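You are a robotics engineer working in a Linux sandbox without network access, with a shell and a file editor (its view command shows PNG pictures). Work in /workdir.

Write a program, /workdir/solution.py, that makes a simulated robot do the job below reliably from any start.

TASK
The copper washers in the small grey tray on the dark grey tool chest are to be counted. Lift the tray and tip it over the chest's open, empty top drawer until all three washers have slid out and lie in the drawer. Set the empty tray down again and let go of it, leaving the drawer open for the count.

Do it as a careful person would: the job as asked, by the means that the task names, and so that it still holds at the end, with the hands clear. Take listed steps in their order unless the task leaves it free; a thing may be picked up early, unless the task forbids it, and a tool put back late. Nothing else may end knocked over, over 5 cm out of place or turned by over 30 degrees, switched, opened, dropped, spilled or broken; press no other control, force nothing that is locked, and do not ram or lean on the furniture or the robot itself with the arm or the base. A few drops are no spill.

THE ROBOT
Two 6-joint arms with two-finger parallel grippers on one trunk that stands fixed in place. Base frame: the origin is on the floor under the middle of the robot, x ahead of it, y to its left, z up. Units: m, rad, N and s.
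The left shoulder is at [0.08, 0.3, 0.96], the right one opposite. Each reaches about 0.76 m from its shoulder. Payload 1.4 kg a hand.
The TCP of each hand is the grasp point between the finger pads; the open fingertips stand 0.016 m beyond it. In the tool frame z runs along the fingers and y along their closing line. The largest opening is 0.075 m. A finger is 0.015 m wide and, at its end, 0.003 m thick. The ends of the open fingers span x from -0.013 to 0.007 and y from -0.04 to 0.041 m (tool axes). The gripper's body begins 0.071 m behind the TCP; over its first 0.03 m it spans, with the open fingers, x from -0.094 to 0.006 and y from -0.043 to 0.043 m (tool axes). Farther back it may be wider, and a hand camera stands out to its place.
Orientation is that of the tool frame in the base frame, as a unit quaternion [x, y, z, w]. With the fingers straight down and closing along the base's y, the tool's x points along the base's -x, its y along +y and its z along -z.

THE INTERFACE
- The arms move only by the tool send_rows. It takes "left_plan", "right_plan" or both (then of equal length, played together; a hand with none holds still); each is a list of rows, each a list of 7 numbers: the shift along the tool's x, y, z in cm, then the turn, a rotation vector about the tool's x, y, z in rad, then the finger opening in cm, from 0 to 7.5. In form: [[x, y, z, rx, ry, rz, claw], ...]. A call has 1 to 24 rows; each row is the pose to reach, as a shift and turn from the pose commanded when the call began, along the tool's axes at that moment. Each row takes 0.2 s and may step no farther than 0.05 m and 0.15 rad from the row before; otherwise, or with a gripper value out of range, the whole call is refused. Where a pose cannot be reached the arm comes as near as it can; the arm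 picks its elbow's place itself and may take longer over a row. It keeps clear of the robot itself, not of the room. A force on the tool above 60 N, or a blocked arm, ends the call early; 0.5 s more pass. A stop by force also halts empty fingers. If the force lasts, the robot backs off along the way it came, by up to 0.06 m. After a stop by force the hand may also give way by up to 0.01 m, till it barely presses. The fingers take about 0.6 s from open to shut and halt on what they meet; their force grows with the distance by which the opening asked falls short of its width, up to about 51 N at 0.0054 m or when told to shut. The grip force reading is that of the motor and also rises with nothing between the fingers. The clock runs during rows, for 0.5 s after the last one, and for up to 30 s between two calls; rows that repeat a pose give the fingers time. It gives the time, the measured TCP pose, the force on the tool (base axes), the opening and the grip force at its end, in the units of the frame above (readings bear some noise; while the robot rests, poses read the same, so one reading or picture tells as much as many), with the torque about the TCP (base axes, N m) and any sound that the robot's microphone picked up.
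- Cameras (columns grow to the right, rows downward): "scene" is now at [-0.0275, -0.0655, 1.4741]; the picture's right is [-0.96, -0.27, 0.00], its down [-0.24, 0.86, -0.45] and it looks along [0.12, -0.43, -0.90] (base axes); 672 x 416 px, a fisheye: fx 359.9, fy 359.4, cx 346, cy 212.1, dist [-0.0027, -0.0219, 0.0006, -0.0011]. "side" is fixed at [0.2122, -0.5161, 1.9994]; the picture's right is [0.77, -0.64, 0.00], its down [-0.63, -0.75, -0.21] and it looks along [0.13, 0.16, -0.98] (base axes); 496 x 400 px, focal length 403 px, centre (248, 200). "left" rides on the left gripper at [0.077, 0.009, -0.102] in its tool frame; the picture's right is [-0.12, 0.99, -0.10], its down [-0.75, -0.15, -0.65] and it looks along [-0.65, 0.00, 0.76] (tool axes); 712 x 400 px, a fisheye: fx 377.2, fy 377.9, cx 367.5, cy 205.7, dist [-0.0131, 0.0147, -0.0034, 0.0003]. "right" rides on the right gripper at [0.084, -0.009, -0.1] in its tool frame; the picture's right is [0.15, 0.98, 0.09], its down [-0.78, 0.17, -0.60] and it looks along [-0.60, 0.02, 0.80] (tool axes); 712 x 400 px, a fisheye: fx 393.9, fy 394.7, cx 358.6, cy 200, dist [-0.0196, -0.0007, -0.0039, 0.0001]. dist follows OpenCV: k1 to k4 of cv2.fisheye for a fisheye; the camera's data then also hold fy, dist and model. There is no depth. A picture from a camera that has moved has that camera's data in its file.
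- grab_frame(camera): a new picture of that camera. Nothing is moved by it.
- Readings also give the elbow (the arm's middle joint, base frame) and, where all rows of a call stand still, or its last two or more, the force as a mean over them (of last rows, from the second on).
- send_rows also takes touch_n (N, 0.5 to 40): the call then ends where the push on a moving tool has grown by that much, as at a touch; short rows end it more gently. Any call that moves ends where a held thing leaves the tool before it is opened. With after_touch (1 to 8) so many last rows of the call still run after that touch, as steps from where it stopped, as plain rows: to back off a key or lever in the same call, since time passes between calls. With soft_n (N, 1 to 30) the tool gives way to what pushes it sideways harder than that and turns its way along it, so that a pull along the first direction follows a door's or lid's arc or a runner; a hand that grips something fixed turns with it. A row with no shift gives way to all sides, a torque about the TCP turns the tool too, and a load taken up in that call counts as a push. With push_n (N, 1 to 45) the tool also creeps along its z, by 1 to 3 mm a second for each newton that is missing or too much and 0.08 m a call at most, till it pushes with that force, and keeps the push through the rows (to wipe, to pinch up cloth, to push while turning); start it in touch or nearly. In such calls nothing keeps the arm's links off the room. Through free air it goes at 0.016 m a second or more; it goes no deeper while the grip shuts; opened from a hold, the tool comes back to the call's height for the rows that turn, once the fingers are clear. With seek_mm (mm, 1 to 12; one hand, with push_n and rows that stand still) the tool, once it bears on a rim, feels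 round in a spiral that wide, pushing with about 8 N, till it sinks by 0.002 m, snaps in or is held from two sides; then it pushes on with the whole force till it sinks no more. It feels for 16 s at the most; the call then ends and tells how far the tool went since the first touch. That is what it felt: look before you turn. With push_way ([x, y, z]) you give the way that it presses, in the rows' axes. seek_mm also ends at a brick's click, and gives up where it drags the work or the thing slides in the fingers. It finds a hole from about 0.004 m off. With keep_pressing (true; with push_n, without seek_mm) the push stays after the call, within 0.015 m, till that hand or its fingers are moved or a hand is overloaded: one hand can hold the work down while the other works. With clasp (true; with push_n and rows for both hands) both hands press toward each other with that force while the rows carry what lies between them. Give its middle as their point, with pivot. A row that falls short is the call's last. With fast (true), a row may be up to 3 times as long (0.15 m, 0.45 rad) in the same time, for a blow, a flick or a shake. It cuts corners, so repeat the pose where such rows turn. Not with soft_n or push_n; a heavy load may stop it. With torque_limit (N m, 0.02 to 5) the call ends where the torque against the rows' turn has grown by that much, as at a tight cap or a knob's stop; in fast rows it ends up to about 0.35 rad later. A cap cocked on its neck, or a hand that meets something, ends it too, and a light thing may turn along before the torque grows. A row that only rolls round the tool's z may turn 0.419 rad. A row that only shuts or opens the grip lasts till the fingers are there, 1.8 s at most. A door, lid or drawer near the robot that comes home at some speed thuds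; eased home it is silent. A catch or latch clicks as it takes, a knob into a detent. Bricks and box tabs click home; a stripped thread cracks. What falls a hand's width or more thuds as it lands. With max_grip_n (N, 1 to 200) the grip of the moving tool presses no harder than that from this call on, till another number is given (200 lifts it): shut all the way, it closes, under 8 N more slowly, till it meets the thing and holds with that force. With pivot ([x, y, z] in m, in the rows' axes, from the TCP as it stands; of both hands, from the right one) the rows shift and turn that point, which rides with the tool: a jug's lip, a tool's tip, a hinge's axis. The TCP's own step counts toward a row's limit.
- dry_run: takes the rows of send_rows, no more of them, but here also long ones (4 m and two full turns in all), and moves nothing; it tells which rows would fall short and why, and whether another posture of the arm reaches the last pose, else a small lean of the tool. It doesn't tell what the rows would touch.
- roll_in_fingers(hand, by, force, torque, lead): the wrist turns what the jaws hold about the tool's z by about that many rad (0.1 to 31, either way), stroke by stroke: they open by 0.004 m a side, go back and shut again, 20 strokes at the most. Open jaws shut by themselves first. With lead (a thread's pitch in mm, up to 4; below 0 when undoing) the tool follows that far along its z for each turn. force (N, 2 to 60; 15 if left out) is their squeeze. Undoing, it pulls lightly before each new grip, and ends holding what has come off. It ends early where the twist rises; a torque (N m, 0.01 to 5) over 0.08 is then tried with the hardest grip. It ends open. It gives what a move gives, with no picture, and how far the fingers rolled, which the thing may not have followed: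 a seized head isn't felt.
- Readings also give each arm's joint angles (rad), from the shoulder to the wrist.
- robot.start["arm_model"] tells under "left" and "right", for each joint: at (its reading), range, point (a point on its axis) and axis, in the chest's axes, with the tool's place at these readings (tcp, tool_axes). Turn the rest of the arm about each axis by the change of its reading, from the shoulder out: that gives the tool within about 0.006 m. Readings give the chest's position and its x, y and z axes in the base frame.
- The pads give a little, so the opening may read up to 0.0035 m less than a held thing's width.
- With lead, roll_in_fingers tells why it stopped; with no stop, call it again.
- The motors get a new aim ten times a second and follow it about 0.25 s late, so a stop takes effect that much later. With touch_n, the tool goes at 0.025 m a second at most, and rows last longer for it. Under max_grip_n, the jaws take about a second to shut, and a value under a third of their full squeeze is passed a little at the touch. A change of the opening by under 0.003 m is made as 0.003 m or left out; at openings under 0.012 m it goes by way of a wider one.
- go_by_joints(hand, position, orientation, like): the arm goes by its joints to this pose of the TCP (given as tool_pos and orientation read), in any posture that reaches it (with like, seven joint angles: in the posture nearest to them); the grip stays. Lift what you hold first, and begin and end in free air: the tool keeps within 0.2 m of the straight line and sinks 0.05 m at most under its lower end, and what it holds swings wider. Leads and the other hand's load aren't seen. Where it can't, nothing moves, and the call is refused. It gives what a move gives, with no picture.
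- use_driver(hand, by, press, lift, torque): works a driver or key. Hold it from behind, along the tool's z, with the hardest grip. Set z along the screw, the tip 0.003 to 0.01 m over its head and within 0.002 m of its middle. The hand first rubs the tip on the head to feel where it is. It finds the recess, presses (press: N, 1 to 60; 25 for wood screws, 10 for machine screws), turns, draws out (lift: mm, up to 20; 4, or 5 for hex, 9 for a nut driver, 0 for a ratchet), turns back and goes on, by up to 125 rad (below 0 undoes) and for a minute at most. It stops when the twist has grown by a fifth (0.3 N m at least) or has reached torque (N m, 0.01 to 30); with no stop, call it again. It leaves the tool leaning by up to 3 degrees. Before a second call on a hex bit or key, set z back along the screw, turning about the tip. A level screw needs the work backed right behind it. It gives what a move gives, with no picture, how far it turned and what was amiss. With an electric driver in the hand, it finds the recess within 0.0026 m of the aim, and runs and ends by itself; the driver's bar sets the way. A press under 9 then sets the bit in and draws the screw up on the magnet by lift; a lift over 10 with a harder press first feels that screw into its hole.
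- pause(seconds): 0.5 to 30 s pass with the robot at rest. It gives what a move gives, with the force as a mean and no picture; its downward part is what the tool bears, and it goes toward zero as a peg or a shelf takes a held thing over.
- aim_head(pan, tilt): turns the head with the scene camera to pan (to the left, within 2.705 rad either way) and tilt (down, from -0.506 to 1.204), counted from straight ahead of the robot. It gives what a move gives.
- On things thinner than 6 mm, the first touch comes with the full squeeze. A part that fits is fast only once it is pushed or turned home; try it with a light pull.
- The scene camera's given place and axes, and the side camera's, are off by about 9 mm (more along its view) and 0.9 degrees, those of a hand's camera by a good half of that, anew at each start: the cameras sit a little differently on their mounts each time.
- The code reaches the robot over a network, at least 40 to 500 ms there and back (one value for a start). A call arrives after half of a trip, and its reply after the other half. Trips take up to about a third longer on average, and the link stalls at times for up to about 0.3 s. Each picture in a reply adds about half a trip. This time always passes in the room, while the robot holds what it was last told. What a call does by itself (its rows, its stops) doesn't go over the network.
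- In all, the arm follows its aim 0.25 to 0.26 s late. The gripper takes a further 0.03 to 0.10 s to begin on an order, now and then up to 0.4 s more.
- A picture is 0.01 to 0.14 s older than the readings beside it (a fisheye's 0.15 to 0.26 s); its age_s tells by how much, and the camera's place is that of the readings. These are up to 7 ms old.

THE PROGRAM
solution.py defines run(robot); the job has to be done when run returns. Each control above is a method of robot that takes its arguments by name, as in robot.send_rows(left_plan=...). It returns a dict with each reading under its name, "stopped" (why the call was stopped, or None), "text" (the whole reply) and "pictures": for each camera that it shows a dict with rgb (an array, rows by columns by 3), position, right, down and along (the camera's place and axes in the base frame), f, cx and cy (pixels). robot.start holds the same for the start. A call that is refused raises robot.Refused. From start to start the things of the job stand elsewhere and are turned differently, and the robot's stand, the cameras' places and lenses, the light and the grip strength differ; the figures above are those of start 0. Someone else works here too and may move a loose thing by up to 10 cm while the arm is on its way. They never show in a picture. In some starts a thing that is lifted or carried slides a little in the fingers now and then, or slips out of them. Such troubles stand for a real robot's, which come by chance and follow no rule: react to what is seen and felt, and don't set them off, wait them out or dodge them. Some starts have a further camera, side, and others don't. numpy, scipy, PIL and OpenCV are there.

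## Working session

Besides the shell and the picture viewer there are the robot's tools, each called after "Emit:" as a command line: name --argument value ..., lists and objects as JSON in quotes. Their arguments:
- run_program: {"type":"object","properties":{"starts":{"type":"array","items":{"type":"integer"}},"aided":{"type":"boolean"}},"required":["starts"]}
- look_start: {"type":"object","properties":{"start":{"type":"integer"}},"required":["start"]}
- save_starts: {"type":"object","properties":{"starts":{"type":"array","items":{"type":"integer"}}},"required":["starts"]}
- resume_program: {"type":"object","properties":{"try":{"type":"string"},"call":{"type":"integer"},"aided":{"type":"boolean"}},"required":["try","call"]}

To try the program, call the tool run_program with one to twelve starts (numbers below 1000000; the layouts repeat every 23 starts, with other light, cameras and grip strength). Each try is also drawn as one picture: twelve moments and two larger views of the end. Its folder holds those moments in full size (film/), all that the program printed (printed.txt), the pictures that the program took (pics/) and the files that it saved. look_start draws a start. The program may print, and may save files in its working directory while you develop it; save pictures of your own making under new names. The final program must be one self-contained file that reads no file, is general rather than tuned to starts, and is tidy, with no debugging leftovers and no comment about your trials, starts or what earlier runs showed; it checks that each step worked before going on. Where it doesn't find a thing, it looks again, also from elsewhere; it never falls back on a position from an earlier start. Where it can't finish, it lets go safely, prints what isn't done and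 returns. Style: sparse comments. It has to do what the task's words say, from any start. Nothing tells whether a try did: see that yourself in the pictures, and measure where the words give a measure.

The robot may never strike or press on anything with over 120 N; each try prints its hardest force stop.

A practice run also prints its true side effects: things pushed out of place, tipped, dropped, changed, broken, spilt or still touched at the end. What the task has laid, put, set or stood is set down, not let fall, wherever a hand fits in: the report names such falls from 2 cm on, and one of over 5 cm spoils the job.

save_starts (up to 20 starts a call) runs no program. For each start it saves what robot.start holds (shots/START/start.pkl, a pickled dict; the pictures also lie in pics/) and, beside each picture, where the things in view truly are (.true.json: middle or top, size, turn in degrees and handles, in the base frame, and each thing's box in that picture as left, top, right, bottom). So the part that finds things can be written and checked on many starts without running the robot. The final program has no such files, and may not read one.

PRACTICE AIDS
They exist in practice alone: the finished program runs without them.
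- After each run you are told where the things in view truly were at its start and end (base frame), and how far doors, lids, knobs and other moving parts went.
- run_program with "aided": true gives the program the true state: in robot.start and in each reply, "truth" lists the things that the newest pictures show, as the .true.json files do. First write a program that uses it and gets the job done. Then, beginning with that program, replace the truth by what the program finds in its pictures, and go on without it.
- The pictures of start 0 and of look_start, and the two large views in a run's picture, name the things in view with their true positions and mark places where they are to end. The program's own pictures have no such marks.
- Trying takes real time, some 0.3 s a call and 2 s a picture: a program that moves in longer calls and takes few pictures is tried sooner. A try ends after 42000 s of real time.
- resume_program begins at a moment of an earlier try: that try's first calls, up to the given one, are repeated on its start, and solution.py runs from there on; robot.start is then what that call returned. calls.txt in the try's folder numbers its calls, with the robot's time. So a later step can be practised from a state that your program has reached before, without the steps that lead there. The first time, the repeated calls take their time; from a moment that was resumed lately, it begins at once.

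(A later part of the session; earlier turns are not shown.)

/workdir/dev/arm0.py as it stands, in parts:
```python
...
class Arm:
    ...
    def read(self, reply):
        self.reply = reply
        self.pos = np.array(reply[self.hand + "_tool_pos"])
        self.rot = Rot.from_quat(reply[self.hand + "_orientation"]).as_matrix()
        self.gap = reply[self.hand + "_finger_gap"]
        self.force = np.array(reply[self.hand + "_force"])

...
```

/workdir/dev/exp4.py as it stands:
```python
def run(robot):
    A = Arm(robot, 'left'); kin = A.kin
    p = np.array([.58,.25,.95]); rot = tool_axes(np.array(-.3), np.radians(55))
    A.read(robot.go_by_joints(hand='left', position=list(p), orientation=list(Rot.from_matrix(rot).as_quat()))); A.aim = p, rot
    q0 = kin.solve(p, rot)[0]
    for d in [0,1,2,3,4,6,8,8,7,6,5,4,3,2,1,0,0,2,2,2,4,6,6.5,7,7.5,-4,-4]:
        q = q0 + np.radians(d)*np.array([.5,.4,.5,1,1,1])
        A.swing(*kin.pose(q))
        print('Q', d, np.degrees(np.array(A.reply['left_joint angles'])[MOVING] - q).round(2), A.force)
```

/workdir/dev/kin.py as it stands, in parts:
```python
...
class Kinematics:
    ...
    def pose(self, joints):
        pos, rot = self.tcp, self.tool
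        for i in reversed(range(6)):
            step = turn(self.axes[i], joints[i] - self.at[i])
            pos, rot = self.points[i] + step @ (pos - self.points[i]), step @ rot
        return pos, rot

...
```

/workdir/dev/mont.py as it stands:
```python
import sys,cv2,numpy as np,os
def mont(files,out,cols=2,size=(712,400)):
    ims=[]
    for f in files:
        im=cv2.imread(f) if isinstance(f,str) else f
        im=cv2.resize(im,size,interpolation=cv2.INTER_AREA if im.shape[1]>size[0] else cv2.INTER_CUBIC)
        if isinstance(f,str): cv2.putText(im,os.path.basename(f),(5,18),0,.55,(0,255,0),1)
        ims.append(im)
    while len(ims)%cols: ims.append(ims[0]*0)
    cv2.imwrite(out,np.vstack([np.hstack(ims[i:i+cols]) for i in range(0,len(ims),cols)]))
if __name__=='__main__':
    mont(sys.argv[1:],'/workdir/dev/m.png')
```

View /workdir/dev/m.png

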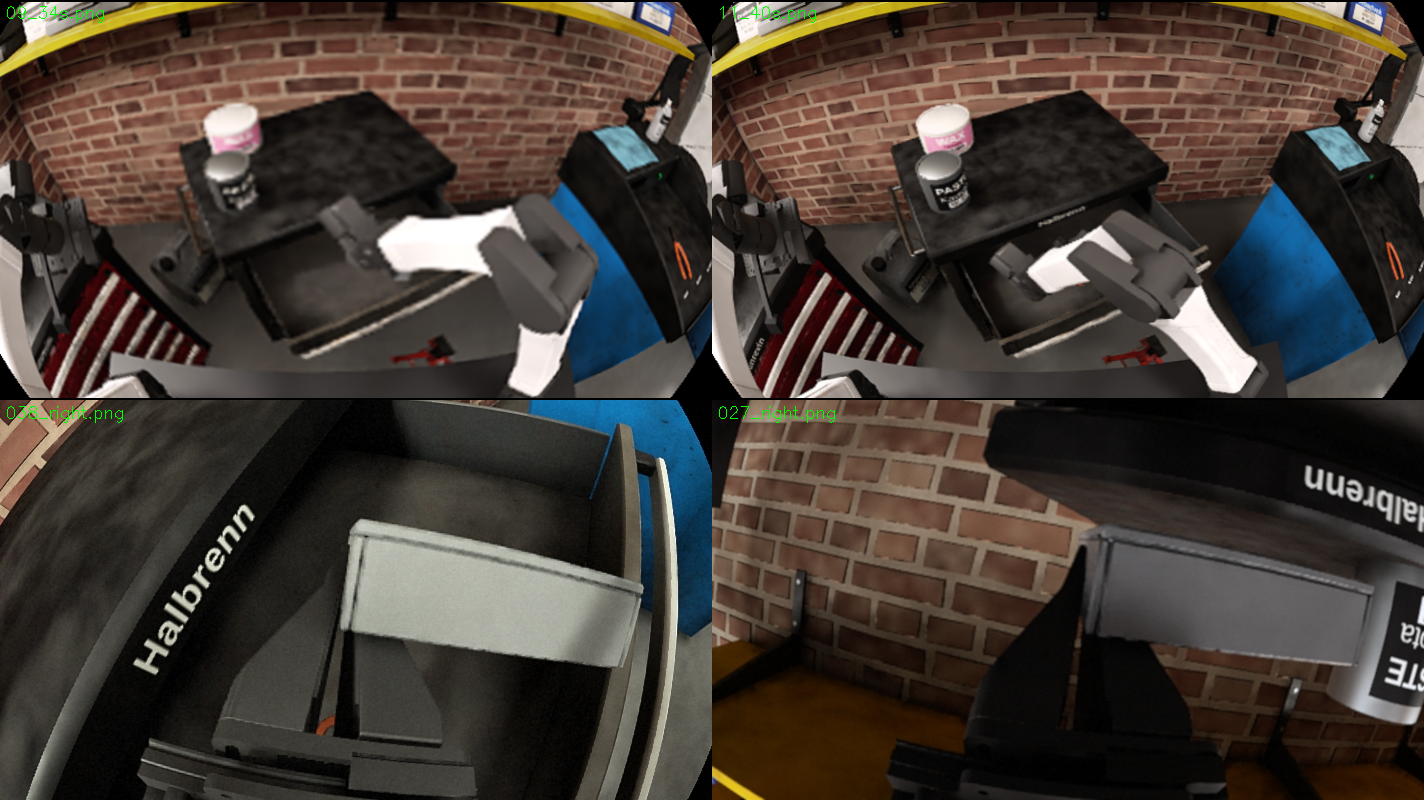

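```bash
cd /workdir && mkdir -p src && cat > src/10_base.py <<'E'
"""Tip the washers out of the grey tray into the open top drawer, then set the tray down again."""
from types import SimpleNamespace

import cv2
import numpy as np
from scipy.spatial.transform import Rotation

UP = np.array([0.0, 0.0, 1.0])
MOVING = [0, 1, 3, 4, 5, 6]

# Tray frame: origin under its middle, x along its long walls.
TRAY_HALF = np.array([0.065, 0.05])
TRAY_HEIGHT = 0.03
TRAY_WALL = 0.003
TRAY_CORNERS = np.array([[x * TRAY_HALF[0], y * TRAY_HALF[1], z] for z in (0, TRAY_HEIGHT)
                         for x, y in ((-1, -1), (1, -1), (1, 1), (-1, 1))])
WASHERS = 3

# Chest frame: origin at the middle of the top's front edge, y into the chest.
TOP_HALF, TOP_DEPTH = 0.303, 0.435
DRAWER_HALF = 0.24
DRAWER_FLOOR, DRAWER_SIDE, DRAWER_FRONT = -0.151, -0.06, -0.05
BENCH_HEIGHT = 0.84  # where the search for the top begins

# The plate that carries the arms, in the base frame.
PLATE = np.array([[-0.1, -0.39, 0.845], [0.16, 0.39, 0.895]])


def rotation(vector):
    return Rotation.from_rotvec(vector).as_matrix()


def rotation_vector(matrix):
    return Rotation.from_matrix(matrix).as_rotvec()


def yawed(angle):
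    return rotation(np.multiply.outer(angle, UP))


def heading(yaw):
    return np.stack([np.cos(yaw), np.sin(yaw), np.zeros_like(yaw)], -1)


def bearing(vector):
    return np.arctan2(vector[..., 1], vector[..., 0])


def wrap(angle, period=2 * np.pi):
    return (angle + period / 2) % period - period / 2


def dot(a, b):
    return (a * b).sum(-1)


def norm(vector):
    return np.linalg.norm(vector, axis=-1)


class Pose:
    """A rigid placement, or a batch of them along the leading axes."""

    def __init__(self, pos, rot=np.eye(3)):
        self.pos, self.rot = np.asarray(pos, float), np.asarray(rot, float)

    def __matmul__(self, other):
        return Pose(self.pos + (self.rot @ other.pos[..., None])[..., 0], self.rot @ other.rot)

    def __getitem__(self, index):
        return Pose(self.pos[index], self.rot[index])

    def inverse(self):
        back = np.swapaxes(self.rot, -1, -2)
        return Pose(-(back @ self.pos[..., None])[..., 0], back)

    def place(self, points):
        return self.pos[..., None, :] + np.asarray(points) @ np.swapaxes(self.rot, -1, -2)

    def local(self, points):
        return (points - self.pos) @ self.rot

    def shifted(self, by):
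        return Pose(self.pos + by, self.rot)

    def toward(self, other, share):
        turn = rotation(share * rotation_vector(other.rot @ self.rot.T))
        return Pose(self.pos + share * (other.pos - self.pos), turn @ self.rot)

    def distance(self, other):
        return norm(other.pos - self.pos), norm(rotation_vector(other.rot @ self.rot.T))

    @property
    def yaw(self):
        return bearing(self.rot[..., 0])

    @property
    def tilt(self):
        return np.arccos(np.clip(self.rot[..., 2, 2], -1, 1))


def tool_axes(yaw, lean):
    """Fingers leaning from straight down toward the yaw, closing level, the camera beneath."""
    z = heading(yaw) * np.sin(lean) - UP * np.cos(lean)
    y = heading(yaw + np.pi / 2)
    return np.stack([np.cross(y, z), y, z], -1)
E
cat > src/30_picture.py <<'E'
class Picture:
    def __init__(self, data):
        self.rgb = np.asarray(data["rgb"], np.float32)
        axes = np.array([data["right"], data["down"], data["along"]], float).T
        self.camera = Pose(data["position"], Rotation.from_matrix(axes).as_matrix())
        self.focal = np.array([data["f"], data.get("fy", data["f"])], float)
        self.centre = np.array([data["cx"], data["cy"]], float)
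        self.dist = data["dist"] if data.get("model") == "fisheye" else None
        self.clear = np.ones(self.rgb.shape[:2], np.float32)
        self.fields = {}

    def radius(self, angle):
        if self.dist is None:
            return np.tan(np.minimum(angle, 1.5))
        return angle * np.polyval([*self.dist[::-1], 1.0], np.minimum(angle, 1.2) ** 2)

    def project(self, points):
        local = self.camera.local(points)
        off = np.hypot(local[..., 0], local[..., 1]) + 1e-12
        scale = self.radius(np.arctan2(off, local[..., 2])) / off
        return local[..., :2] * scale[..., None] * self.focal + self.centre

    def hide(self, points):
        """Leave the convex outline of these points out of all searches."""
        hull = cv2.convexHull(np.round(self.project(points)).astype(np.int32))
        cv2.fillConvexPoly(self.clear, hull, 0.0)
        self.fields = {}

    def colours(self, points):
        pixels = self.project(points)
        return sample(self.rgb, pixels), sample(self.clear, pixels)

    def edge_support(self, edges, blur):
        """For each edge (..., 2, 3), how well the picture steps from dark on its right to bright on its left."""
        if blur not in self.fields:
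            self.fields[blur] = edge_field(self.rgb.mean(-1), self.clear, blur)
        share = np.linspace(0, 1, 17)[:, None]
        pixels = self.project(edges[..., :1, :] * (1 - share) + edges[..., 1:, :] * share)
        along = np.diff(pixels, axis=-2)
        slope = sample(self.fields[blur], pixels[..., :-1, :] + along / 2)
        across = slope[..., 0] * along[..., 1] - slope[..., 1] * along[..., 0]
        return (across / (norm(along) + 1e-6)).mean(-1)


def sample(image, pixels):
    grid = pixels.reshape(-1, pixels.shape[-2], 2).astype(np.float32)
    return cv2.remap(image, grid, None, cv2.INTER_LINEAR).reshape(pixels.shape[:-1] + image.shape[2:])


def blurred(image, sigma):
    return cv2.GaussianBlur(image, (0, 0), sigma)


def edge_field(grey, clear, blur):
    """Brightness gradient, relative to the local brightness and saturating at length 1."""
    down, right = np.gradient(blurred(grey, blur))
    gain = 2.5 * np.hypot(blur, 1.0) / (blurred(grey, 3 * blur + 1) + 10)
    slope = np.stack([right, down], -1) * gain[..., None]
    keep = cv2.erode(clear, np.ones((5, 5), np.uint8))
    return (slope * (keep / np.hypot(norm(slope), 0.4))[..., None]).astype(np.float32)


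def outline(corners):
    corners = np.asarray(corners, float)
    return np.stack([corners, np.roll(corners, -1, axis=0)], 1)


def place_edges(pose, edges):
    placed = pose.place(edges.reshape(*edges.shape[:-3], -1, 3))
    return placed.reshape(*placed.shape[:-2], -1, 2, 3)


def climb(score, start, spread, rounds=10, count=200):
    """Cross-entropy search for the parameters with the highest score."""
    random = np.random.default_rng(0)
    best = mean = np.asarray(start, float)
    cloud = np.diag(np.asarray(spread, float))
    for _ in range(rounds):
        trials = np.vstack([best, mean + random.normal(size=(count, len(cloud))) @ cloud])
        elite = trials[np.argsort(-score(trials))[:count // 10]]
        cloud = (elite - (mean + elite.mean(0)) / 2) / np.sqrt(len(elite)) * 1.15
        best, mean = elite[0], elite.mean(0)
    return best


def level_grid(middle, reach, step):
    ticks = np.arange(-round(reach / step), round(reach / step) + 1) * step
    x, y = np.meshgrid(ticks, ticks)
    return middle + np.stack([x, y, np.zeros_like(x)], -1)


class LevelView:
    """A picture redrawn on a level plane, where flat outlines can be searched by correlation."""

    def __init__(self, picture, middle, reach, step):
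        self.step, self.points = step, level_grid(middle, reach, step)
        fine = level_grid(middle, round(reach / step) * step, step / 3)
        rgb, clear = picture.colours(fine)
        self.field = edge_field(rgb.mean(-1), clear, 3.0)[::3, ::3]

    def support(self, edges):
        """Mean edge support of the outline, set down at each point of the plane."""
        half = int(np.abs(edges[..., :2]).max() / self.step) + 2
        kernel = np.zeros((2 * half + 1, 2 * half + 1, 2), np.float32)
        for a, b in edges[..., :2] / self.step:
            count = int(2 * norm(b - a)) + 2
            cells = np.round(np.linspace(a, b, count)).astype(int) + half
            np.add.at(kernel, (cells[:, 1], cells[:, 0]), np.array([a[1] - b[1], b[0] - a[0]]) / count)
        kernel /= norm(np.diff(edges[..., :2], axis=1)).sum() / self.step
        return sum(cv2.filter2D(self.field[..., i].copy(), -1, kernel[..., i].copy(), borderType=cv2.BORDER_CONSTANT)
                   for i in range(2))


def peaks(scores, count, apart):
    """Indices (layer, row, column) of the best scores that lie some cells apart."""
    best, found = scores.max(0), []
    for _ in range(count):
        row, column = np.unravel_index(best.argmax(), best.shape)
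        found.append((scores[:, row, column].argmax(), row, column))
        cv2.circle(best, (int(column), int(row)), apart, -1e3, -1)
    return found
E
cat > src/40_chest.py <<'E'
TOP_EDGES = np.array([
    [[-TOP_HALF, 0, 0], [-TOP_HALF, TOP_DEPTH, 0]],
    [[-TOP_HALF, TOP_DEPTH, 0], [TOP_HALF, TOP_DEPTH, 0]],
    [[TOP_HALF, TOP_DEPTH, 0], [TOP_HALF, 0, 0]],
    [[0.2, 0, -0.04], [-0.2, 0, -0.04]],
    [[-TOP_HALF, 0, -0.005], [TOP_HALF, 0, -0.005]],
])
# The drawer's front panel, handle bar and sides, from the panel's inner face.
DRAWER_EDGES = np.concatenate([
    outline([[x, y, DRAWER_FRONT] for x, y in ((-0.25, -0.015), (0.25, -0.015), (0.25, 0), (-0.25, 0))]),
    outline([[x, y, -0.08] for x, y in ((-0.235, -0.053), (0.235, -0.053), (0.235, -0.037), (-0.235, -0.037))]),
    [[[-0.245, 0, DRAWER_SIDE], [-0.245, 0.16, DRAWER_SIDE]], [[0.245, 0.16, DRAWER_SIDE], [0.245, 0, DRAWER_SIDE]]],
])


def fit_chest(picture, pose, gap):
    edges = np.concatenate([TOP_EDGES, DRAWER_EDGES])
    slides = np.arange(len(edges)) >= len(TOP_EDGES)
    weights = np.clip(norm(edges[:, 1] - edges[:, 0]), 0.04, 0.45)

    def support(trials, blur):
        opened = edges - np.multiply.outer(np.outer(trials[:, 4], slides), [[0, 1, 0]])
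        poses = Pose(trials[:, :3], yawed(trials[:, 3]))
        return picture.edge_support(place_edges(poses, opened), blur)

    def score(trials, blur):
        return support(trials, blur) @ weights / weights.sum() - 0.01 * ((trials[:, 2] - pose.pos[2]) / 0.02) ** 2

    best = climb(lambda t: score(t, 2.0), [*pose.pos, pose.yaw, gap], [0.012, 0.012, 0.008, 0.025, 0.012], 6)
    best = climb(lambda t: score(t, 1.0), best, [0.004, 0.004, 0.004, 0.008, 0.004], 8)
    seen = support(best[None], 1.0)[0]
    quality = min(np.average(seen[part], weights=weights[part]) for part in (slides, ~slides))
    return SimpleNamespace(pose=Pose(best[:3], yawed(best[3])), gap=best[4], quality=quality)


def find_chest(picture):
    """The chest's pose and the gap by which its top drawer stands open."""
    step = 0.01
    top = LevelView(picture, np.array([0, 0, BENCH_HEIGHT]), 1.5, step)
    rim = LevelView(picture, np.array([0, 0, BENCH_HEIGHT - 0.07]), 1.5, step)
    yaws, gaps = np.radians(np.arange(0, 360, 4)), np.arange(0.13, 0.32, step)
    scores, openings = [], []
    for yaw in yaws:
        turned = Pose(np.zeros(3), yawed(yaw))
        inward = turned.rot[:, 1]
        front = rim.support(place_edges(turned, DRAWER_EDGES))
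        pulled = np.array([np.roll(front, np.round(gap * inward[1::-1] / step).astype(int), (0, 1)) for gap in gaps])
        facing = (top.points @ inward > 0.25) & (norm(top.points[..., :2]) < 1.15)
        parts = np.array([top.support(place_edges(turned, TOP_EDGES[:3])), pulled.max(0)])
        scores.append((parts.sum(0) + parts.min(0)) * facing)
        openings.append(pulled.argmax(0).astype(np.uint8))
    fits = [fit_chest(picture, Pose(top.points[row, column], yawed(yaws[i])), gaps[openings[i][row, column]])
            for i, row, column in peaks(np.array(scores), 3, 5)]
    return max(fits, key=lambda fit: fit.quality)
E
cat > dev/lib.py <<'E'
import glob,json,pickle,time,sys,os
for _f in sorted(glob.glob('/workdir/src/*.py')): exec(compile(open(_f).read(),_f,'exec'))
from mont import mont
np.set_printoptions(precision=3,suppress=True,linewidth=200)
def load_start(s):
    d=pickle.load(open(f'/workdir/shots/{s}/start.pkl','rb')); T={}
    for k in range(s%23,200,23):
        for f in glob.glob(f'/workdir/shots/{k}/pics/*.true.json'):
            for t in json.load(open(f))['things']: T[t['name']]=t
    return d,T
def true_chest(T):
    di=T['grey chest first drawer inside']; yaw=np.radians(di['yaw']); now=T['grey chest first drawer']['now'] if 'grey chest first drawer' in T else .25
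    return SimpleNamespace(pose=Pose(np.array(di['top'])+(now-.19)*heading(yaw+np.pi/2)+.151*UP,yawed(yaw)),gap=now-.025)
def true_tray(t):
    if isinstance(t,list): t=[x for x in t if x['name']=='bolt tray'][0]
    return Pose(np.array(t['centre'])-.015*UP,yawed(np.radians(t['yaw'])))
def draw(im,pic,edges,col=(0,255,0),k=1,o=0):
    for a,b in edges.reshape(-1,2,3):
        uv=(pic.project(np.linspace(a,b,12))-o+.5)*k-.5; cv2.polylines(im,[np.round(uv*16).astype(np.int32)],False,col,1,cv2.LINE_AA,4)
    return im
def bgr(pic,g=.7): return (255*(pic.rgb[...,::-1]/255)**g).astype(np.uint8).copy()
def load_data(png):
    d=json.load(open(png[:-4]+'.json')); d['rgb']=cv2.imread(png)[...,::-1].copy(); return d
def logs(pat):
    for f in sorted(glob.glob(f'/workdir/runs/{pat}/log.pkl')):
        yield int(f.split('start')[1].split('/')[0]),pickle.load(open(f,'rb'))
E
cd dev; cat > t_chest.py <<'E'
from lib import *
res={}
for s in range(40):
    d,T=load_start(s); pic=Picture(d['pictures']['scene']); t=time.time(); c=find_chest(pic); tc=true_chest(T); res[s]=(c.pose.pos,c.pose.yaw,c.gap)
    print(s,(1000*tc.pose.local(c.pose.pos)).round(),np.degrees(wrap(c.pose.yaw-tc.pose.yaw)).round(1),round(1000*(c.gap-tc.gap)),round(c.quality,2),round(time.time()-t,1),end=' | ' if s%2==0 else '\n')
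pickle.dump(res,open('chestfits.pkl','wb'))
E
python3 t_chest.py
```

```text
0 [-704. -138.   18.] 43.2 23 0.29 3.1 | 1 [ -5.  14. -15.] -1.1 13 0.32 3.1
2 [ 4.  8. -3.] 0.2 16 0.39 3.0 | 3 [-1.  4.  3.] 0.8 11 0.55 3.0
4 [-105.   19.  -18.] -0.2 7 0.29 3.0 | 5 [-16.   2. -10.] -0.4 9 0.53 3.0
6 [-24.  -8.   8.] 0.4 3 0.25 2.9 | 7 [-593. -162.   -5.] 42.6 5 0.37 2.9
8 [-21. -20.  11.] 0.1 2 0.46 2.9 | 9 [3. 1. 3.] -1.2 11 0.48 3.0
10 [-12.   2.  -7.] -0.8 15 0.37 3.2 | 11 [11. 19.  6.] 0.4 9 0.53 3.2
12 [-9. 19. -8.] 0.8 27 0.32 3.2 | 13 [-19.  17.   9.] -0.2 14 0.52 3.1
14 [-563. -159.  -20.] 41.7 -204 0.41 3.2 | 15 [-25.  12.  13.] -0.4 10 0.42 3.2
16 [-5.  4. -1.] -0.1 10 0.33 3.2 | 17 [-8.  2. 13.] -0.4 6 0.55 3.1
18 [  2.  31. -19.] -1.9 27 0.31 3.1 | 19 [  7.  10. -32.] -0.7 15 0.52 3.0
20 [-8. 11. -2.] 1.1 11 0.48 3.1 | 21 [ 12. -30.  -4.] -1.0 -23 0.3 3.1
22 [-34.   7.  24.] -0.5 8 0.45 3.0 | 23 [-709.  -97.    7.] 42.5 67 0.21 3.0
24 [-1.  4. -9.] -0.6 8 0.45 3.0 | 25 [-8. 18. -2.] 1.0 15 0.51 3.0
26 [ 4. 27. -3.] 0.5 14 0.34 3.0 | 27 [-128.    5.   -1.] 1.2 14 0.31 2.9
28 [  2.  12. -11.] 0.1 16 0.34 2.9 | 29 [-607. -216.   -9.] 42.2 -105 0.45 2.9
30 [-643. -182.  -22.] 43.8 -128 0.47 2.9 | 31 [15. 23.  2.] -0.3 19 0.36 3.0
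32 [  5. -19. -10.] 0.6 -23 0.37 2.9 | 33 [-12.  40.  10.] 0.5 31 0.22 2.9
34 [  5. -26. -17.] 0.0 -16 0.35 2.9 | 35 [-14.  12.   4.] 0.3 16 0.35 2.8
36 [ 4. 15. -9.] -0.7 13 0.53 2.7 | 37 [-656. -204.  -31.] 43.6 -40 0.41 2.7
38 [ 20.  -1. -15.] 0.1 10 0.47 2.7 | 39 [ 18.  17. -18.] -0.0 16 0.55 2.8
```

```bash
cd /workdir && cat > src/20_kin.py <<'E'
# Balls (x, y, z, radius) that cover the hand behind its fingertips, in the tool frame.
HAND_BALLS = np.array([(-0.018, 0, -0.028, 0.022), (-0.075, 0, -0.095, 0.02), (0.04, 0, -0.118, 0.008)]
                      + [(x, y, -0.068, 0.022) for x in (-0.078, -0.044, -0.01) for y in (-0.027, 0.027)]
                      + [(-0.044, 0, z, 0.033) for z in (-0.1, -0.13, -0.165)])


class Kinematics:
    """Closed-form model of one arm: a yaw joint, three pitch joints, then wrist swing and roll."""

    def __init__(self, start, hand):
        model = start["arm_model"][hand]
        self.axes = np.array(model["axis"])[MOVING]
        self.axes /= norm(self.axes)[:, None]
        self.points = np.array(model["point"])[MOVING] + start["chest position"]
        self.at = np.array(model["at"])[MOVING]
        self.low, self.high = np.array(model["range"])[MOVING].T
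        self.tool = Pose(np.add(model["tcp"], start["chest position"]),
                         Rotation.from_matrix(np.transpose(model["tool_axes"])).as_matrix())
        self.camera = np.array([0.088, 0.0, -0.112])
        points, axes = self.points, self.axes
        across = axes[1]
        out = np.cross(across, UP)
        meet = np.linalg.lstsq(np.c_[axes[4], -axes[5]], points[5] - points[4], rcond=None)[0]
        wrist = points[5] + meet[1] * axes[5]
        chain = np.diff([*points[1:4], wrist], axis=0)
        self.base = np.r_[points[0, :2], points[1, 2]]
        self.offset = (points[1] - points[0]) @ out
        self.links = np.hypot(chain @ out, chain[:, 2])
        self.wrist = self.tool.local(wrist)
        self.signs = np.sign([axes[0, 2], *(-axes[1:4] @ across),
                              axes[4] @ np.cross(chain[2], across), axes[5] @ self.tool.rot[:, 2]])
        self.zero = np.zeros(6)
        self.zero = self.at - self.solve(self.tool).joints

    def pose(self, joints):
        pose = self.tool
        for i in reversed(range(6)):
            turn = rotation(self.axes[i] * (joints[i] - self.at[i]))
            pose = Pose(self.points[i] - turn @ self.points[i], turn) @ pose
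        return pose

    def solve(self, tool):
        """The posture for each tool pose: joints, their slack, the spare reach and balls that cover the arm."""
        upper, fore, short = self.links
        wrist = tool.pos + tool.rot @ self.wrist
        yaw = bearing(wrist - self.base)
        out, across = heading(yaw), heading(yaw + np.pi / 2)

        def raised(angle):
            return out * np.cos(angle)[..., None] + UP * np.sin(angle)[..., None]

        x, z = tool.rot[..., 0], tool.rot[..., 2]
        pitch = wrap(np.arctan2(z[..., 2], dot(z, out)) + 1) - 1
        link = raised(pitch)
        hinge = np.cross(across, link)
        swing = np.arcsin(np.clip(dot(z, across), -1, 1))
        roll = np.arctan2(dot(np.cross(hinge, x), z), dot(hinge, x))
        shoulder, knuckle = self.base + self.offset * out, wrist - short * link
        span = knuckle - shoulder
        bend = np.arccos(np.clip((dot(span, span) - upper ** 2 - fore ** 2) / (2 * upper * fore), -1, 1))
        rise = np.arctan2(span[..., 2], dot(span, out)) + np.arctan2(fore * np.sin(bend), upper + fore * np.cos(bend))
        elbow = shoulder + upper * raised(rise)
        joints = np.stack([yaw, rise, -bend, pitch - rise + bend, swing, roll], -1) * self.signs + self.zero

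        hand = np.vstack([HAND_BALLS, [*self.camera, 0.017]])
        arm = [(wrist - 0.06 * hinge, 0.042), (wrist - 0.055 * hinge - 0.045 * link, 0.04), (knuckle, 0.048),
               *[(knuckle + share * (elbow - knuckle), 0.037) for share in (0.25, 0.5, 0.75)], (elbow, 0.055)]
        return SimpleNamespace(
            joints=joints, spare=upper + fore - norm(span), shoulder=shoulder,
            slack=np.minimum(joints - self.low, self.high - joints).min(-1),
            balls=np.concatenate([tool.place(hand[:, :3]), np.stack([ball for ball, _ in arm], -2)], -2),
            radii=np.r_[hand[:, 3], [radius for _, radius in arm]])
E
python3 - <<'E'
import re
p='/workdir/src/30_picture.py'; s=open(p).read()
s=s.replace('''        self.rgb = np.asarray(data["rgb"], np.float32)
''','''        self.rgb = white_balanced(np.asarray(data["rgb"], np.float32))
''')
s=s.replace('''    def colours(self, points):''','''    def hide_balls(self, centres, radii):
        ring = heading(np.linspace(0, 2 * np.pi, 12, endpoint=False))
        ball = np.vstack([np.roll(ring, shift, axis=1) for shift in range(3)])
        for centre, radius in zip(centres, radii):
            if self.camera.local(centre)[2] > radius:
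                self.hide(centre + radius * ball)

    def colours(self, points):''')
s=s.replace('''def sample(image, pixels):''','''def white_balanced(rgb):
    """Takes out the colour cast, read off the commonest near-grey."""
    pixels = blurred(rgb, 2)[::4, ::4].reshape(-1, 3)
    tints = np.log(pixels[(pixels.min(1) > 15) & (pixels.max(1) < 240)])
    tints -= tints.mean(1, keepdims=True)
    cast = np.zeros(3)
    for width in (0.15, 0.1, 0.1, 0.06, 0.06, 0.06):
        weights = np.exp(-(norm(tints - cast) / width) ** 2)
        cast = weights @ tints / (weights.sum() + 1e-9)
    return rgb * np.exp(-cast).astype(np.float32)


def dullness(rgb):
    """1 for dark grey, 0 for anything bright or coloured."""
    high, low = rgb.max(-1), rgb.min(-1)
    return np.clip(2 - (high - low) / (0.15 * high + 4), 0, 1) * np.clip((150 - high) / 40, 0, 1)


def sample(image, pixels):''')
s=s.replace('''        self.field = edge_field(rgb.mean(-1), clear, 3.0)[::3, ::3]
''','''        self.field = edge_field(rgb.mean(-1), clear, 3.0)[::3, ::3]
        self.dull = blurred((dullness(rgb) - 0.5) * clear, 1.5)[::3, ::3].copy()
''')
s=s.replace('''

def peaks(''','''
    def dull_within(self, corners):
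        half = int(np.abs(corners[:, :2]).max() / self.step) + 2
        kernel = np.zeros((2 * half + 1, 2 * half + 1), np.float32)
        cv2.fillConvexPoly(kernel, np.round(corners[:, :2] / self.step).astype(np.int32) + half, 1.0)
        return cv2.filter2D(self.dull, -1, kernel / kernel.sum(), borderType=cv2.BORDER_CONSTANT)


def peaks(''')
open(p,'w').write(s)
p='/workdir/src/40_chest.py'; s=open(p).read()
s=s.replace('''        scores.append((parts.sum(0) + parts.min(0)) * facing)''','''        dull = np.minimum(top.dull_within(turned.place(TOP_AREA)), rim.dull_within(turned.place(DRAWER_AREA)))
        scores.append((parts.sum(0) + parts.min(0) + 3 * np.minimum(dull, 0.2)) * facing)''')
s=s.replace('''

def fit_chest''','''TOP_AREA = np.array([[-0.28, 0.02, 0], [0.28, 0.02, 0], [0.28, 0.41, 0], [-0.28, 0.41, 0]])
DRAWER_AREA = np.array([[-0.22, -0.15, 0], [0.22, -0.15, 0], [0.22, 0, 0], [-0.22, 0, 0]])


def fit_chest''',1).replace("])\nTOP_AREA","])\nTOP_AREA")
s=s.replace("    return max(fits, key=lambda fit: fit.quality)","    return max(fits, key=lambda fit: fit.quality)").replace('''    fits = [fit_chest(picture, Pose(top.points[row, column], yawed(yaws[i])), gaps[openings[i][row, column]])
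            for i, row, column in peaks(np.array(scores), 3, 5)]''','''    scores = np.array(scores)
    fits = [fit_chest(picture, Pose(top.points[row, column], yawed(yaws[i])), gaps[openings[i][row, column]])
            for i, row, column in peaks(scores, 3, 2) if scores[i, row, column] >= scores.max() - 0.25]''')
open(p,'w').write(s)
E
cat > src/45_mask.py <<'E'
def hide_robot(picture, postures):
    (x0, y0, _), (x1, y1, z) = PLATE
    for y in np.arange(y0, y1 - 0.01, (y1 - y0) / 6):
        picture.hide(np.array([[x, y + side, z] for x in (x0 / 2, x1 + 0.012) for side in (0, (y1 - y0) / 6)]))
    for posture in postures:
        upper_arm = np.linspace(posture.shoulder - 0.03 * UP, posture.balls[-1], 7)
        picture.hide_balls([*posture.balls, *upper_arm], np.r_[posture.radii, [0.045] * 7] + 0.006)
E
cd dev; cat >> lib.py <<'E'
def tool_of(r,h): return Pose(r[h+'_tool_pos'],Rotation.from_quat(r[h+'_orientation']).as_matrix())
def scene_pic(data,start,reply):
    pic=Picture(data); hide_robot(pic,[Kinematics(start,h).solve(tool_of(reply,h)) for h in('left','right')]); return pic
E
sed -i "s/pic=Picture(d\['pictures'\]\['scene'\])/pic=scene_pic(d['pictures']['scene'],d,d)/" t_chest.py; python3 t_chest.py; cat > t_chest2.py <<'E'
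from lib import *
out=[]
for s,log in logs('008*'):
    d,T=load_start(s); e=log[0]; pic=scene_pic(e['pic'],d,e['reply']); c=find_chest(pic); tc=true_chest(T)
    print(s,(1000*tc.pose.local(c.pose.pos)).round(),np.degrees(wrap(c.pose.yaw-tc.pose.yaw)).round(1),round(1000*(c.gap-tc.gap)),round(c.quality,2))
    im=bgr(pic); im[pic.clear<.5,0]=255; draw(im,pic,place_edges(c.pose,np.concatenate([TOP_EDGES,DRAWER_EDGES-[0,c.gap,0]])))
    if s in(0,1,5,8): out.append(im)
mont(out,'m.png',size=(672,416))
E
python3 t_chest2.py
```

```text
0 [-11. -41.   3.] 0.3 -24 0.25 4.2 | 1 [ -5.  14. -14.] -1.1 13 0.33 4.1
2 [ 4.  9. -3.] 0.2 16 0.39 4.0 | 3 [1. 8. 1.] 0.6 15 0.5 4.0
4 [-28.   3.   2.] -0.3 -2 0.31 4.1 | 5 [-11.   4. -11.] 0.0 10 0.52 4.1
6 [-23.  -7.   6.] 0.3 3 0.19 3.9 | 7 [-4. 32.  0.] 0.2 30 0.32 4.0
8 [-23. -21.  12.] -0.1 1 0.41 3.9 | 9 [4. 2. 2.] -1.0 12 0.46 3.8
10 [-9. -9.  2.] -0.5 7 0.18 3.7 | 11 [11. 21.  5.] 0.4 10 0.5 3.6
12 [-17.  -7.   9.] 1.0 12 0.26 3.7 | 13 [-19.  17.   8.] -0.2 14 0.49 3.5
14 [ 830. -552.   -8.] -10.9 -103 0.12 3.6 | 15 [15. 13. 12.] -0.5 11 0.45 3.6
16 [-5.  0.  2.] -0.3 7 0.32 3.6 | 17 [ 2. 15. -1.] -0.4 15 0.5 3.5
18 [-22. -22.  13.] -0.9 -17 0.2 3.6 | 19 [-36.   7. -28.] -0.7 13 0.43 3.6
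20 [-7. 11. -1.] 1.2 11 0.39 3.7 | 21 [ 11. -30.  -3.] -1.0 -23 0.26 3.7
22 [22. 17. 12.] -1.1 16 0.46 3.6 | 23 [ 4. 11. 11.] -0.6 6 0.24 3.5
24 [-1.  5. -9.] -0.6 10 0.42 3.5 | 25 [-8. 15.  2.] 1.2 14 0.45 3.6
26 [ 4. 27. -3.] 0.5 14 0.32 3.6 | 27 [  4.  22. -17.] 1.4 22 0.28 3.6
28 [-33. -32.  26.] -0.2 -16 0.21 3.6 | 29 [11. 24. -7.] -1.1 27 0.28 3.7
30 [ 5. 39.  8.] 1.0 30 0.35 3.7 | 31 [12. 22.  5.] -0.3 18 0.34 3.7
32 [  5. -20.  -9.] 0.5 -24 0.34 3.7 | 33 [-11.  42.   8.] 0.4 32 0.11 3.7
34 [  6. -28. -15.] 0.0 -16 0.34 3.6 | 35 [-14.   9.   7.] 0.2 14 0.26 3.7
36 [  4.  16. -11.] -0.8 14 0.53 3.7 | 37 [ 932. -445.  -23.] -110.7 -134 0.23 4.0
38 [ 18.  -2. -15.] 0.5 10 0.45 3.8 | 39 [ 18.  17. -18.] -0.0 16 0.48 3.6
0 [ -3.  10. -14.] 0.0 10 0.19
1 [-7. 19. -5.] -0.6 13 0.27
11 [ 8. 17.  4.] 0.8 9 0.51
2 [ 3.  5. -7.] -0.1 15 0.56
20 [-2. 11.  1.] 1.5 11 0.26
4 [  7.  35. -18.] -0.1 11 0.56
5 [ -4.  18. -22.] -0.8 16 0.5
8 [-124.  131.   -3.] -90.9 -111 0.18
```

View /workdir/dev/m.png

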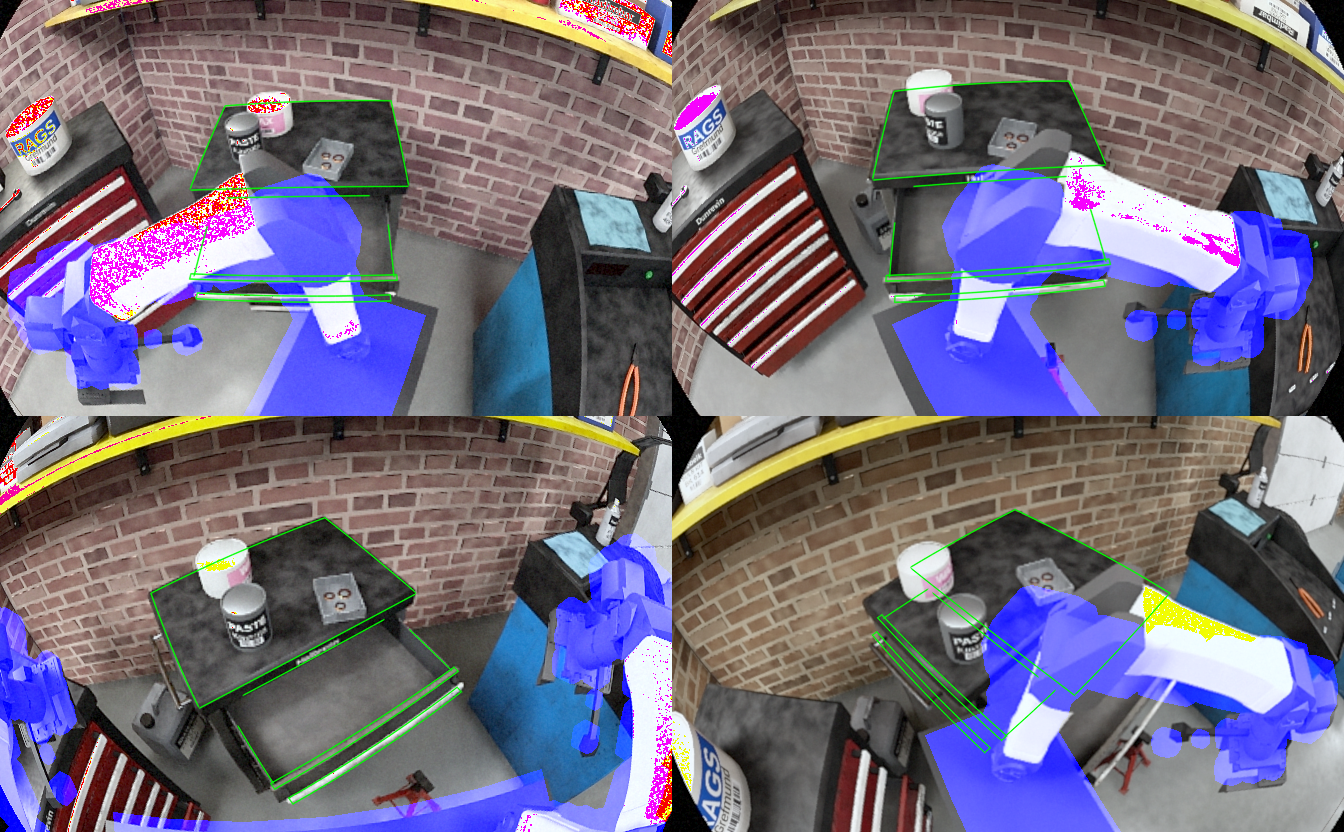

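```bash
cd /workdir/dev; sed -i 's/(now-.19)/(now-.18)/; s/gap=now-.025/gap=now-.015/; s/(255\*(pic.rgb\[...,::-1\]\/255)\*\*g)/(255*(np.clip(pic.rgb[...,::-1],0,255)\/255)**g)/' lib.py; python3 - <<'E'
from lib import *
fits=pickle.load(open('chestfits.pkl','rb'))
def grid(P,z,xs,ys):
    X,Y=np.meshgrid(xs,ys); return P.pos+np.stack([X,Y,0*X+z],-1)@P.rot.T
def fin(acc,xs,ys):
    im=np.nanmedian(acc,0); im=(255*(np.clip(np.nan_to_num(im),0,255)/255)**.6).astype(np.uint8)[...,::-1].copy()
    for x in np.arange(-.5,.5,.05):
        for y in np.arange(-.5,.6,.05): cv2.circle(im,(int(round((x-xs[0])/(xs[1]-xs[0]))),int(round((y-ys[0])/(ys[1]-ys[0])))),2 if abs(x)<1e-6 and abs(y)<1e-6 else 0,(0,255,0),-1)
    return im
A=[];B=[];C=[]
xs=np.arange(-.35,.35,.001); ys=np.arange(.48,-.08,-.001); y2=np.arange(.18,-.10,-.001); x3=np.arange(-.49,.49,.0014); y3=np.arange(.25,-.142,-.0014)
for s in range(40):
    d,T=load_start(s); pic=Picture(d['pictures']['scene'])
    rgb,cl=pic.colours(grid(Pose([0,0,0],yawed(-np.pi/2)),.893,x3,y3)); rgb[cl<.9]=np.nan; C.append(rgb)
    if s not in (3,5,9,11,13,15,17,22,25,36,38,39,8,24): continue
    pic=scene_pic(d['pictures']['scene'],d,d); P=Pose(fits[s][0],yawed(fits[s][1]))
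    rgb,cl=pic.colours(grid(P,0,xs,ys)); rgb[cl<.9]=np.nan; A.append(rgb)
    rgb,cl=pic.colours(grid(P,-.05,xs,y2-fits[s][2])); rgb[cl<.9]=np.nan; B.append(rgb)
import warnings; warnings.simplefilter('ignore')
cv2.imwrite('m.png',np.hstack([fin(A,xs,ys)[:560],np.vstack([fin(B,xs,y2)[:280,:700],fin(C,x3,y3)[:280,:700]])]))
E
```

```text
(no output)
```

View /workdir/dev/m.png

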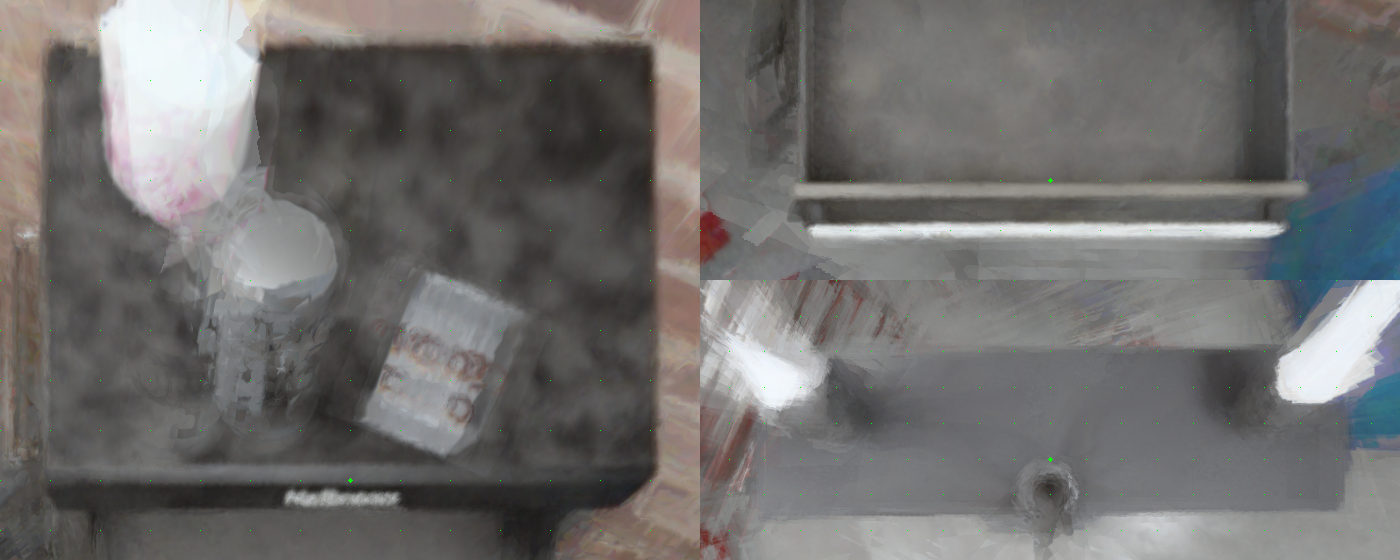

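```bash
cd /workdir && python3 - <<'E'
p='/workdir/src/10_base.py'; s=open(p).read()
s=s.replace("[[-0.1, -0.39, 0.845], [0.16, 0.39, 0.895]]","[[-0.08, -0.41, 0.845], [0.155, 0.41, 0.895]]"); open(p,'w').write(s)
p='/workdir/src/20_kin.py'; s=open(p).read()
s=s.replace('''        arm = [(wrist - 0.06 * hinge, 0.042), (wrist - 0.055 * hinge - 0.045 * link, 0.04), (knuckle, 0.048),
               *[(knuckle + share * (elbow - knuckle), 0.037) for share in (0.25, 0.5, 0.75)], (elbow, 0.055)]''','''        crook = elbow + 0.06 * raised(rise - bend + 1.33)
        arm = [(wrist - 0.06 * hinge, 0.042), (wrist - 0.055 * hinge - 0.045 * link, 0.04), (knuckle, 0.048),
               *[(knuckle + share * (crook - knuckle), 0.037) for share in (0.2, 0.4, 0.6, 0.8)], (elbow, 0.055)]''')
open(p,'w').write(s)
E
cat > src/50_tray.py <<'E'
def tray_edges(picture, pose):
    """The tray's silhouette from this camera, and the inner edges of its near rim."""
    pixels = picture.project(pose.place(TRAY_CORNERS)).astype(np.float32)
    hull = cv2.convexHull(pixels, clockwise=True, returnPoints=False).ravel()
    pairs = {frozenset(pair) for pair in zip(hull, np.roll(hull, -1))}
    rim = outline(TRAY_CORNERS[4:] - np.sign(TRAY_CORNERS[4:]) * [TRAY_WALL, TRAY_WALL, 0])[:, ::-1]
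    from_above = pose.local(picture.camera.pos)[2] > TRAY_HEIGHT + 0.01
    near = [from_above and frozenset((4 + i, 4 + (i + 1) % 4)) not in pairs for i in range(4)]
    return outline(TRAY_CORNERS[hull]), rim[near]


def fit_tray(picture, guess, modes, blurs):
    """Fits the tray's edges. Each mode is a likely error of the guess: a shift and a rotation vector."""
    def poses(trials):
        change = trials @ modes
        return Pose(guess.pos + change[..., :3], rotation(change[..., 3:]) @ guess.rot)

    best = np.zeros(len(modes))
    for blur in blurs:
        silhouette, rim = tray_edges(picture, poses(best))
        edges = np.concatenate([silhouette, rim])
        weights = np.sqrt(norm(np.diff(picture.project(place_edges(poses(best), edges)), axis=1))[:, 0])
        weights /= weights[:len(silhouette)].sum()

        def score(trials):
            return picture.edge_support(place_edges(poses(trials), edges), blur) @ weights - 0.003 * dot(trials, trials)

        best = climb(score, best, np.full(len(modes), (blur / blurs[0]) ** 0.8), 4 + 2 * len(modes))
    tray = poses(best)
    tray.quality = picture.edge_support(place_edges(tray, silhouette), blurs[-1]) @ weights[:len(silhouette)]
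    return tray


def level_modes(shift, turn):
    return np.diag([shift, shift, 0, 0, 0, turn])[[0, 1, 5]]


def free_modes(picture, guess, shift, depth, turn):
    sight = (guess.pos - picture.camera.pos) / norm(guess.pos - picture.camera.pos)
    modes = np.diag([shift, shift, shift, turn, turn, turn])
    modes[:3, :3] += (depth - shift) * np.outer(sight, sight)
    return modes


def find_tray(picture, middle, reach, from_hand):
    """The upright tray within reach of a point on the surface that it stands on."""
    view = LevelView(picture, middle + UP * TRAY_HEIGHT / 2, reach + 0.1, 0.005)
    eye = picture.camera.pos - middle - UP * TRAY_HEIGHT / 2
    shapes = [(yaw, scale) for yaw in np.radians(np.arange(0, 180, 7.5)) for scale in (0.88, 1.0, 1.14)
              if from_hand or scale == 1.0]
    scores = []
    for yaw, scale in shapes:
        pose = Pose(middle, yawed(yaw))
        edges = place_edges(pose, tray_edges(picture, pose)[0]) - middle - UP * TRAY_HEIGHT / 2
        scores.append(view.support(scale * (eye + (edges - eye) * eye[2] / (eye[2] - edges[..., 2:]))))
    scores = np.array(scores) - (norm((view.points - middle)[..., :2]) > reach)
    fits = []
    for i, row, column in peaks(scores, 4, 6):
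        yaw, scale = shapes[i]
        pos = picture.camera.pos + (view.points[row, column] - picture.camera.pos) / scale - UP * TRAY_HEIGHT / 2
        guess = Pose(pos, yawed(yaw))
        if from_hand:
            fits.append(fit_tray(picture, guess, free_modes(picture, guess, 0.005, 0.02, 0.06), (4.0, 2.0, 1.0)))
        else:
            fits.append(fit_tray(picture, guess, level_modes(0.005, 0.08), (1.5, 0.8)))
    return sorted(fits, key=lambda fit: -fit.quality)
E
cd dev; cat > t_tray.py <<'E'
from lib import *
out=[]
for s,log in logs('008*'):
    d,T=load_start(s); tc=true_chest(T)
    for e in log:
        if e['tag'] in('survey','end','far','endfar'):
            tt=true_tray(e['truth']); hand=e['cam']!='scene'; t=time.time()
            if hand: pic=Picture(e['pic']); F=find_tray(pic,tt.pos+[.02,-.02,.01],.13,True)
            else: pic=scene_pic(e['pic'],d,e['reply']); F=find_tray(pic,tc.pose.place([[0,.2,0]])[0],.33,False)
            f=F[0]; print(s,e['tag'],(1000*tt.local(f.pos)).round(),np.degrees([wrap(f.yaw-tt.yaw,np.pi),f.tilt]).round(1),[round(x.quality,2) for x in F],round(time.time()-t,1))
            if e['tag']=='far': out.append(draw(bgr(pic),pic,place_edges(f,np.concatenate(tray_edges(pic,f))))[:270,150:620])
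mont(out[:6],'m.png',3,(470,270))
E
python3 t_tray.py
```

```text
0 survey [-9.  3.  0.] [0.7 0. ] [np.float64(0.73), np.float64(0.6), np.float64(0.52), np.float64(0.44)] 0.4
0 far [-41.   8.  -4.] [84.1  7.4] [np.float64(0.5), np.float64(0.5), np.float64(0.42), np.float64(0.27)] 0.6
1 survey [ 6. 14.  0.] [-0.  0.] [np.float64(0.68), np.float64(0.62), np.float64(0.52), np.float64(0.47)] 0.3
1 far [ 2.  1. 10.] [1.2 1.3] [np.float64(0.93), np.float64(0.56), np.float64(0.53), np.float64(0.36)] 0.6
1 endfar [ 1.  1. 10.] [2.1 1.4] [np.float64(0.86), np.float64(0.48), np.float64(0.36), np.float64(0.32)] 0.6
1 end [ 5. 13.  0.] [1.1 0. ] [np.float64(0.67), np.float64(0.62), np.float64(0.52), np.float64(0.47)] 0.3
11 survey [20. 11.  0.] [1.1 0. ] [np.float64(0.89), np.float64(0.58), np.float64(0.5), np.float64(0.45)] 0.3
11 far [ 3. 20. 18.] [1.8 4.6] [np.float64(0.91), np.float64(0.65), np.float64(0.64), np.float64(0.57)] 0.6
11 endfar [ 3. 15. 21.] [1.3 4.3] [np.float64(0.81), np.float64(0.49), np.float64(0.48), np.float64(0.48)] 0.6
11 end [21. 11.  0.] [0.2 0. ] [np.float64(0.86), np.float64(0.86), np.float64(0.5), np.float64(0.5)] 0.3
2 survey [-2. -6.  0.] [0.6 0. ] [np.float64(0.9), np.float64(0.51), np.float64(0.47), np.float64(0.45)] 0.3
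2 far [19. 20. -0.] [0.5 2.2] [np.float64(0.92), np.float64(0.92), np.float64(0.55), np.float64(0.25)] 0.6
2 endfar [18. 14.  1.] [0.5 2.5] [np.float64(0.91), np.float64(0.91), np.float64(0.54), np.float64(0.4)] 0.6
2 end [-3. -5.  0.] [0.6 0. ] [np.float64(0.92), np.float64(0.53), np.float64(0.47), np.float64(0.43)] 0.3
20 survey [ 16. 209.   0.] [-65.7   0. ] [np.float64(0.53), np.float64(0.53), np.float64(0.4), np.float64(0.36)] 0.3
20 far [19.  9.  9.] [-2.2  3.9] [np.float64(0.93), np.float64(0.63), np.float64(0.6), np.float64(0.44)] 0.6
4 survey [14.  5.  0.] [0.7 0. ] [np.float64(0.86), np.float64(0.58), np.float64(0.5), np.float64(0.49)] 0.3
4 far [-2. 14.  7.] [2.4 3. ] [np.float64(0.92), np.float64(0.57), np.float64(0.56), np.float64(0.38)] 0.6
5 survey [-6.  6.  0.] [0.2 0. ] [np.float64(0.9), np.float64(0.5), np.float64(0.48), np.float64(0.45)] 0.3
5 far [-6.  0. -4.] [0.5 2.1] [np.float64(0.9), np.float64(0.9), np.float64(0.35), np.float64(0.34)] 0.6
5 endfar [-8.  0. -4.] [0.6 1.3] [np.float64(0.86), np.float64(0.86), np.float64(0.33), np.float64(0.19)] 0.6
5 end [-7.  7.  0.] [-0.3  0. ] [np.float64(0.87), np.float64(0.62), np.float64(0.49), np.float64(0.45)] 0.3
8 survey [ -6. -16.   0.] [0.3 0. ] [np.float64(0.58), np.float64(0.44), np.float64(0.42), np.float64(0.42)] 0.3
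8 far [27. -2. 20.] [-0.3  4.8] [np.float64(0.91), np.float64(0.57), np.float64(0.54), np.float64(0.43)] 0.6
8 endfar [27. -2. 19.] [-0.7  4.7] [np.float64(0.9), np.float64(0.58), np.float64(0.54), np.float64(0.51)] 0.6
8 end [ -6. -16.   0.] [-0.6  0. ] [np.float64(0.48), np.float64(0.46), np.float64(0.43), np.float64(0.43)] 0.3
```

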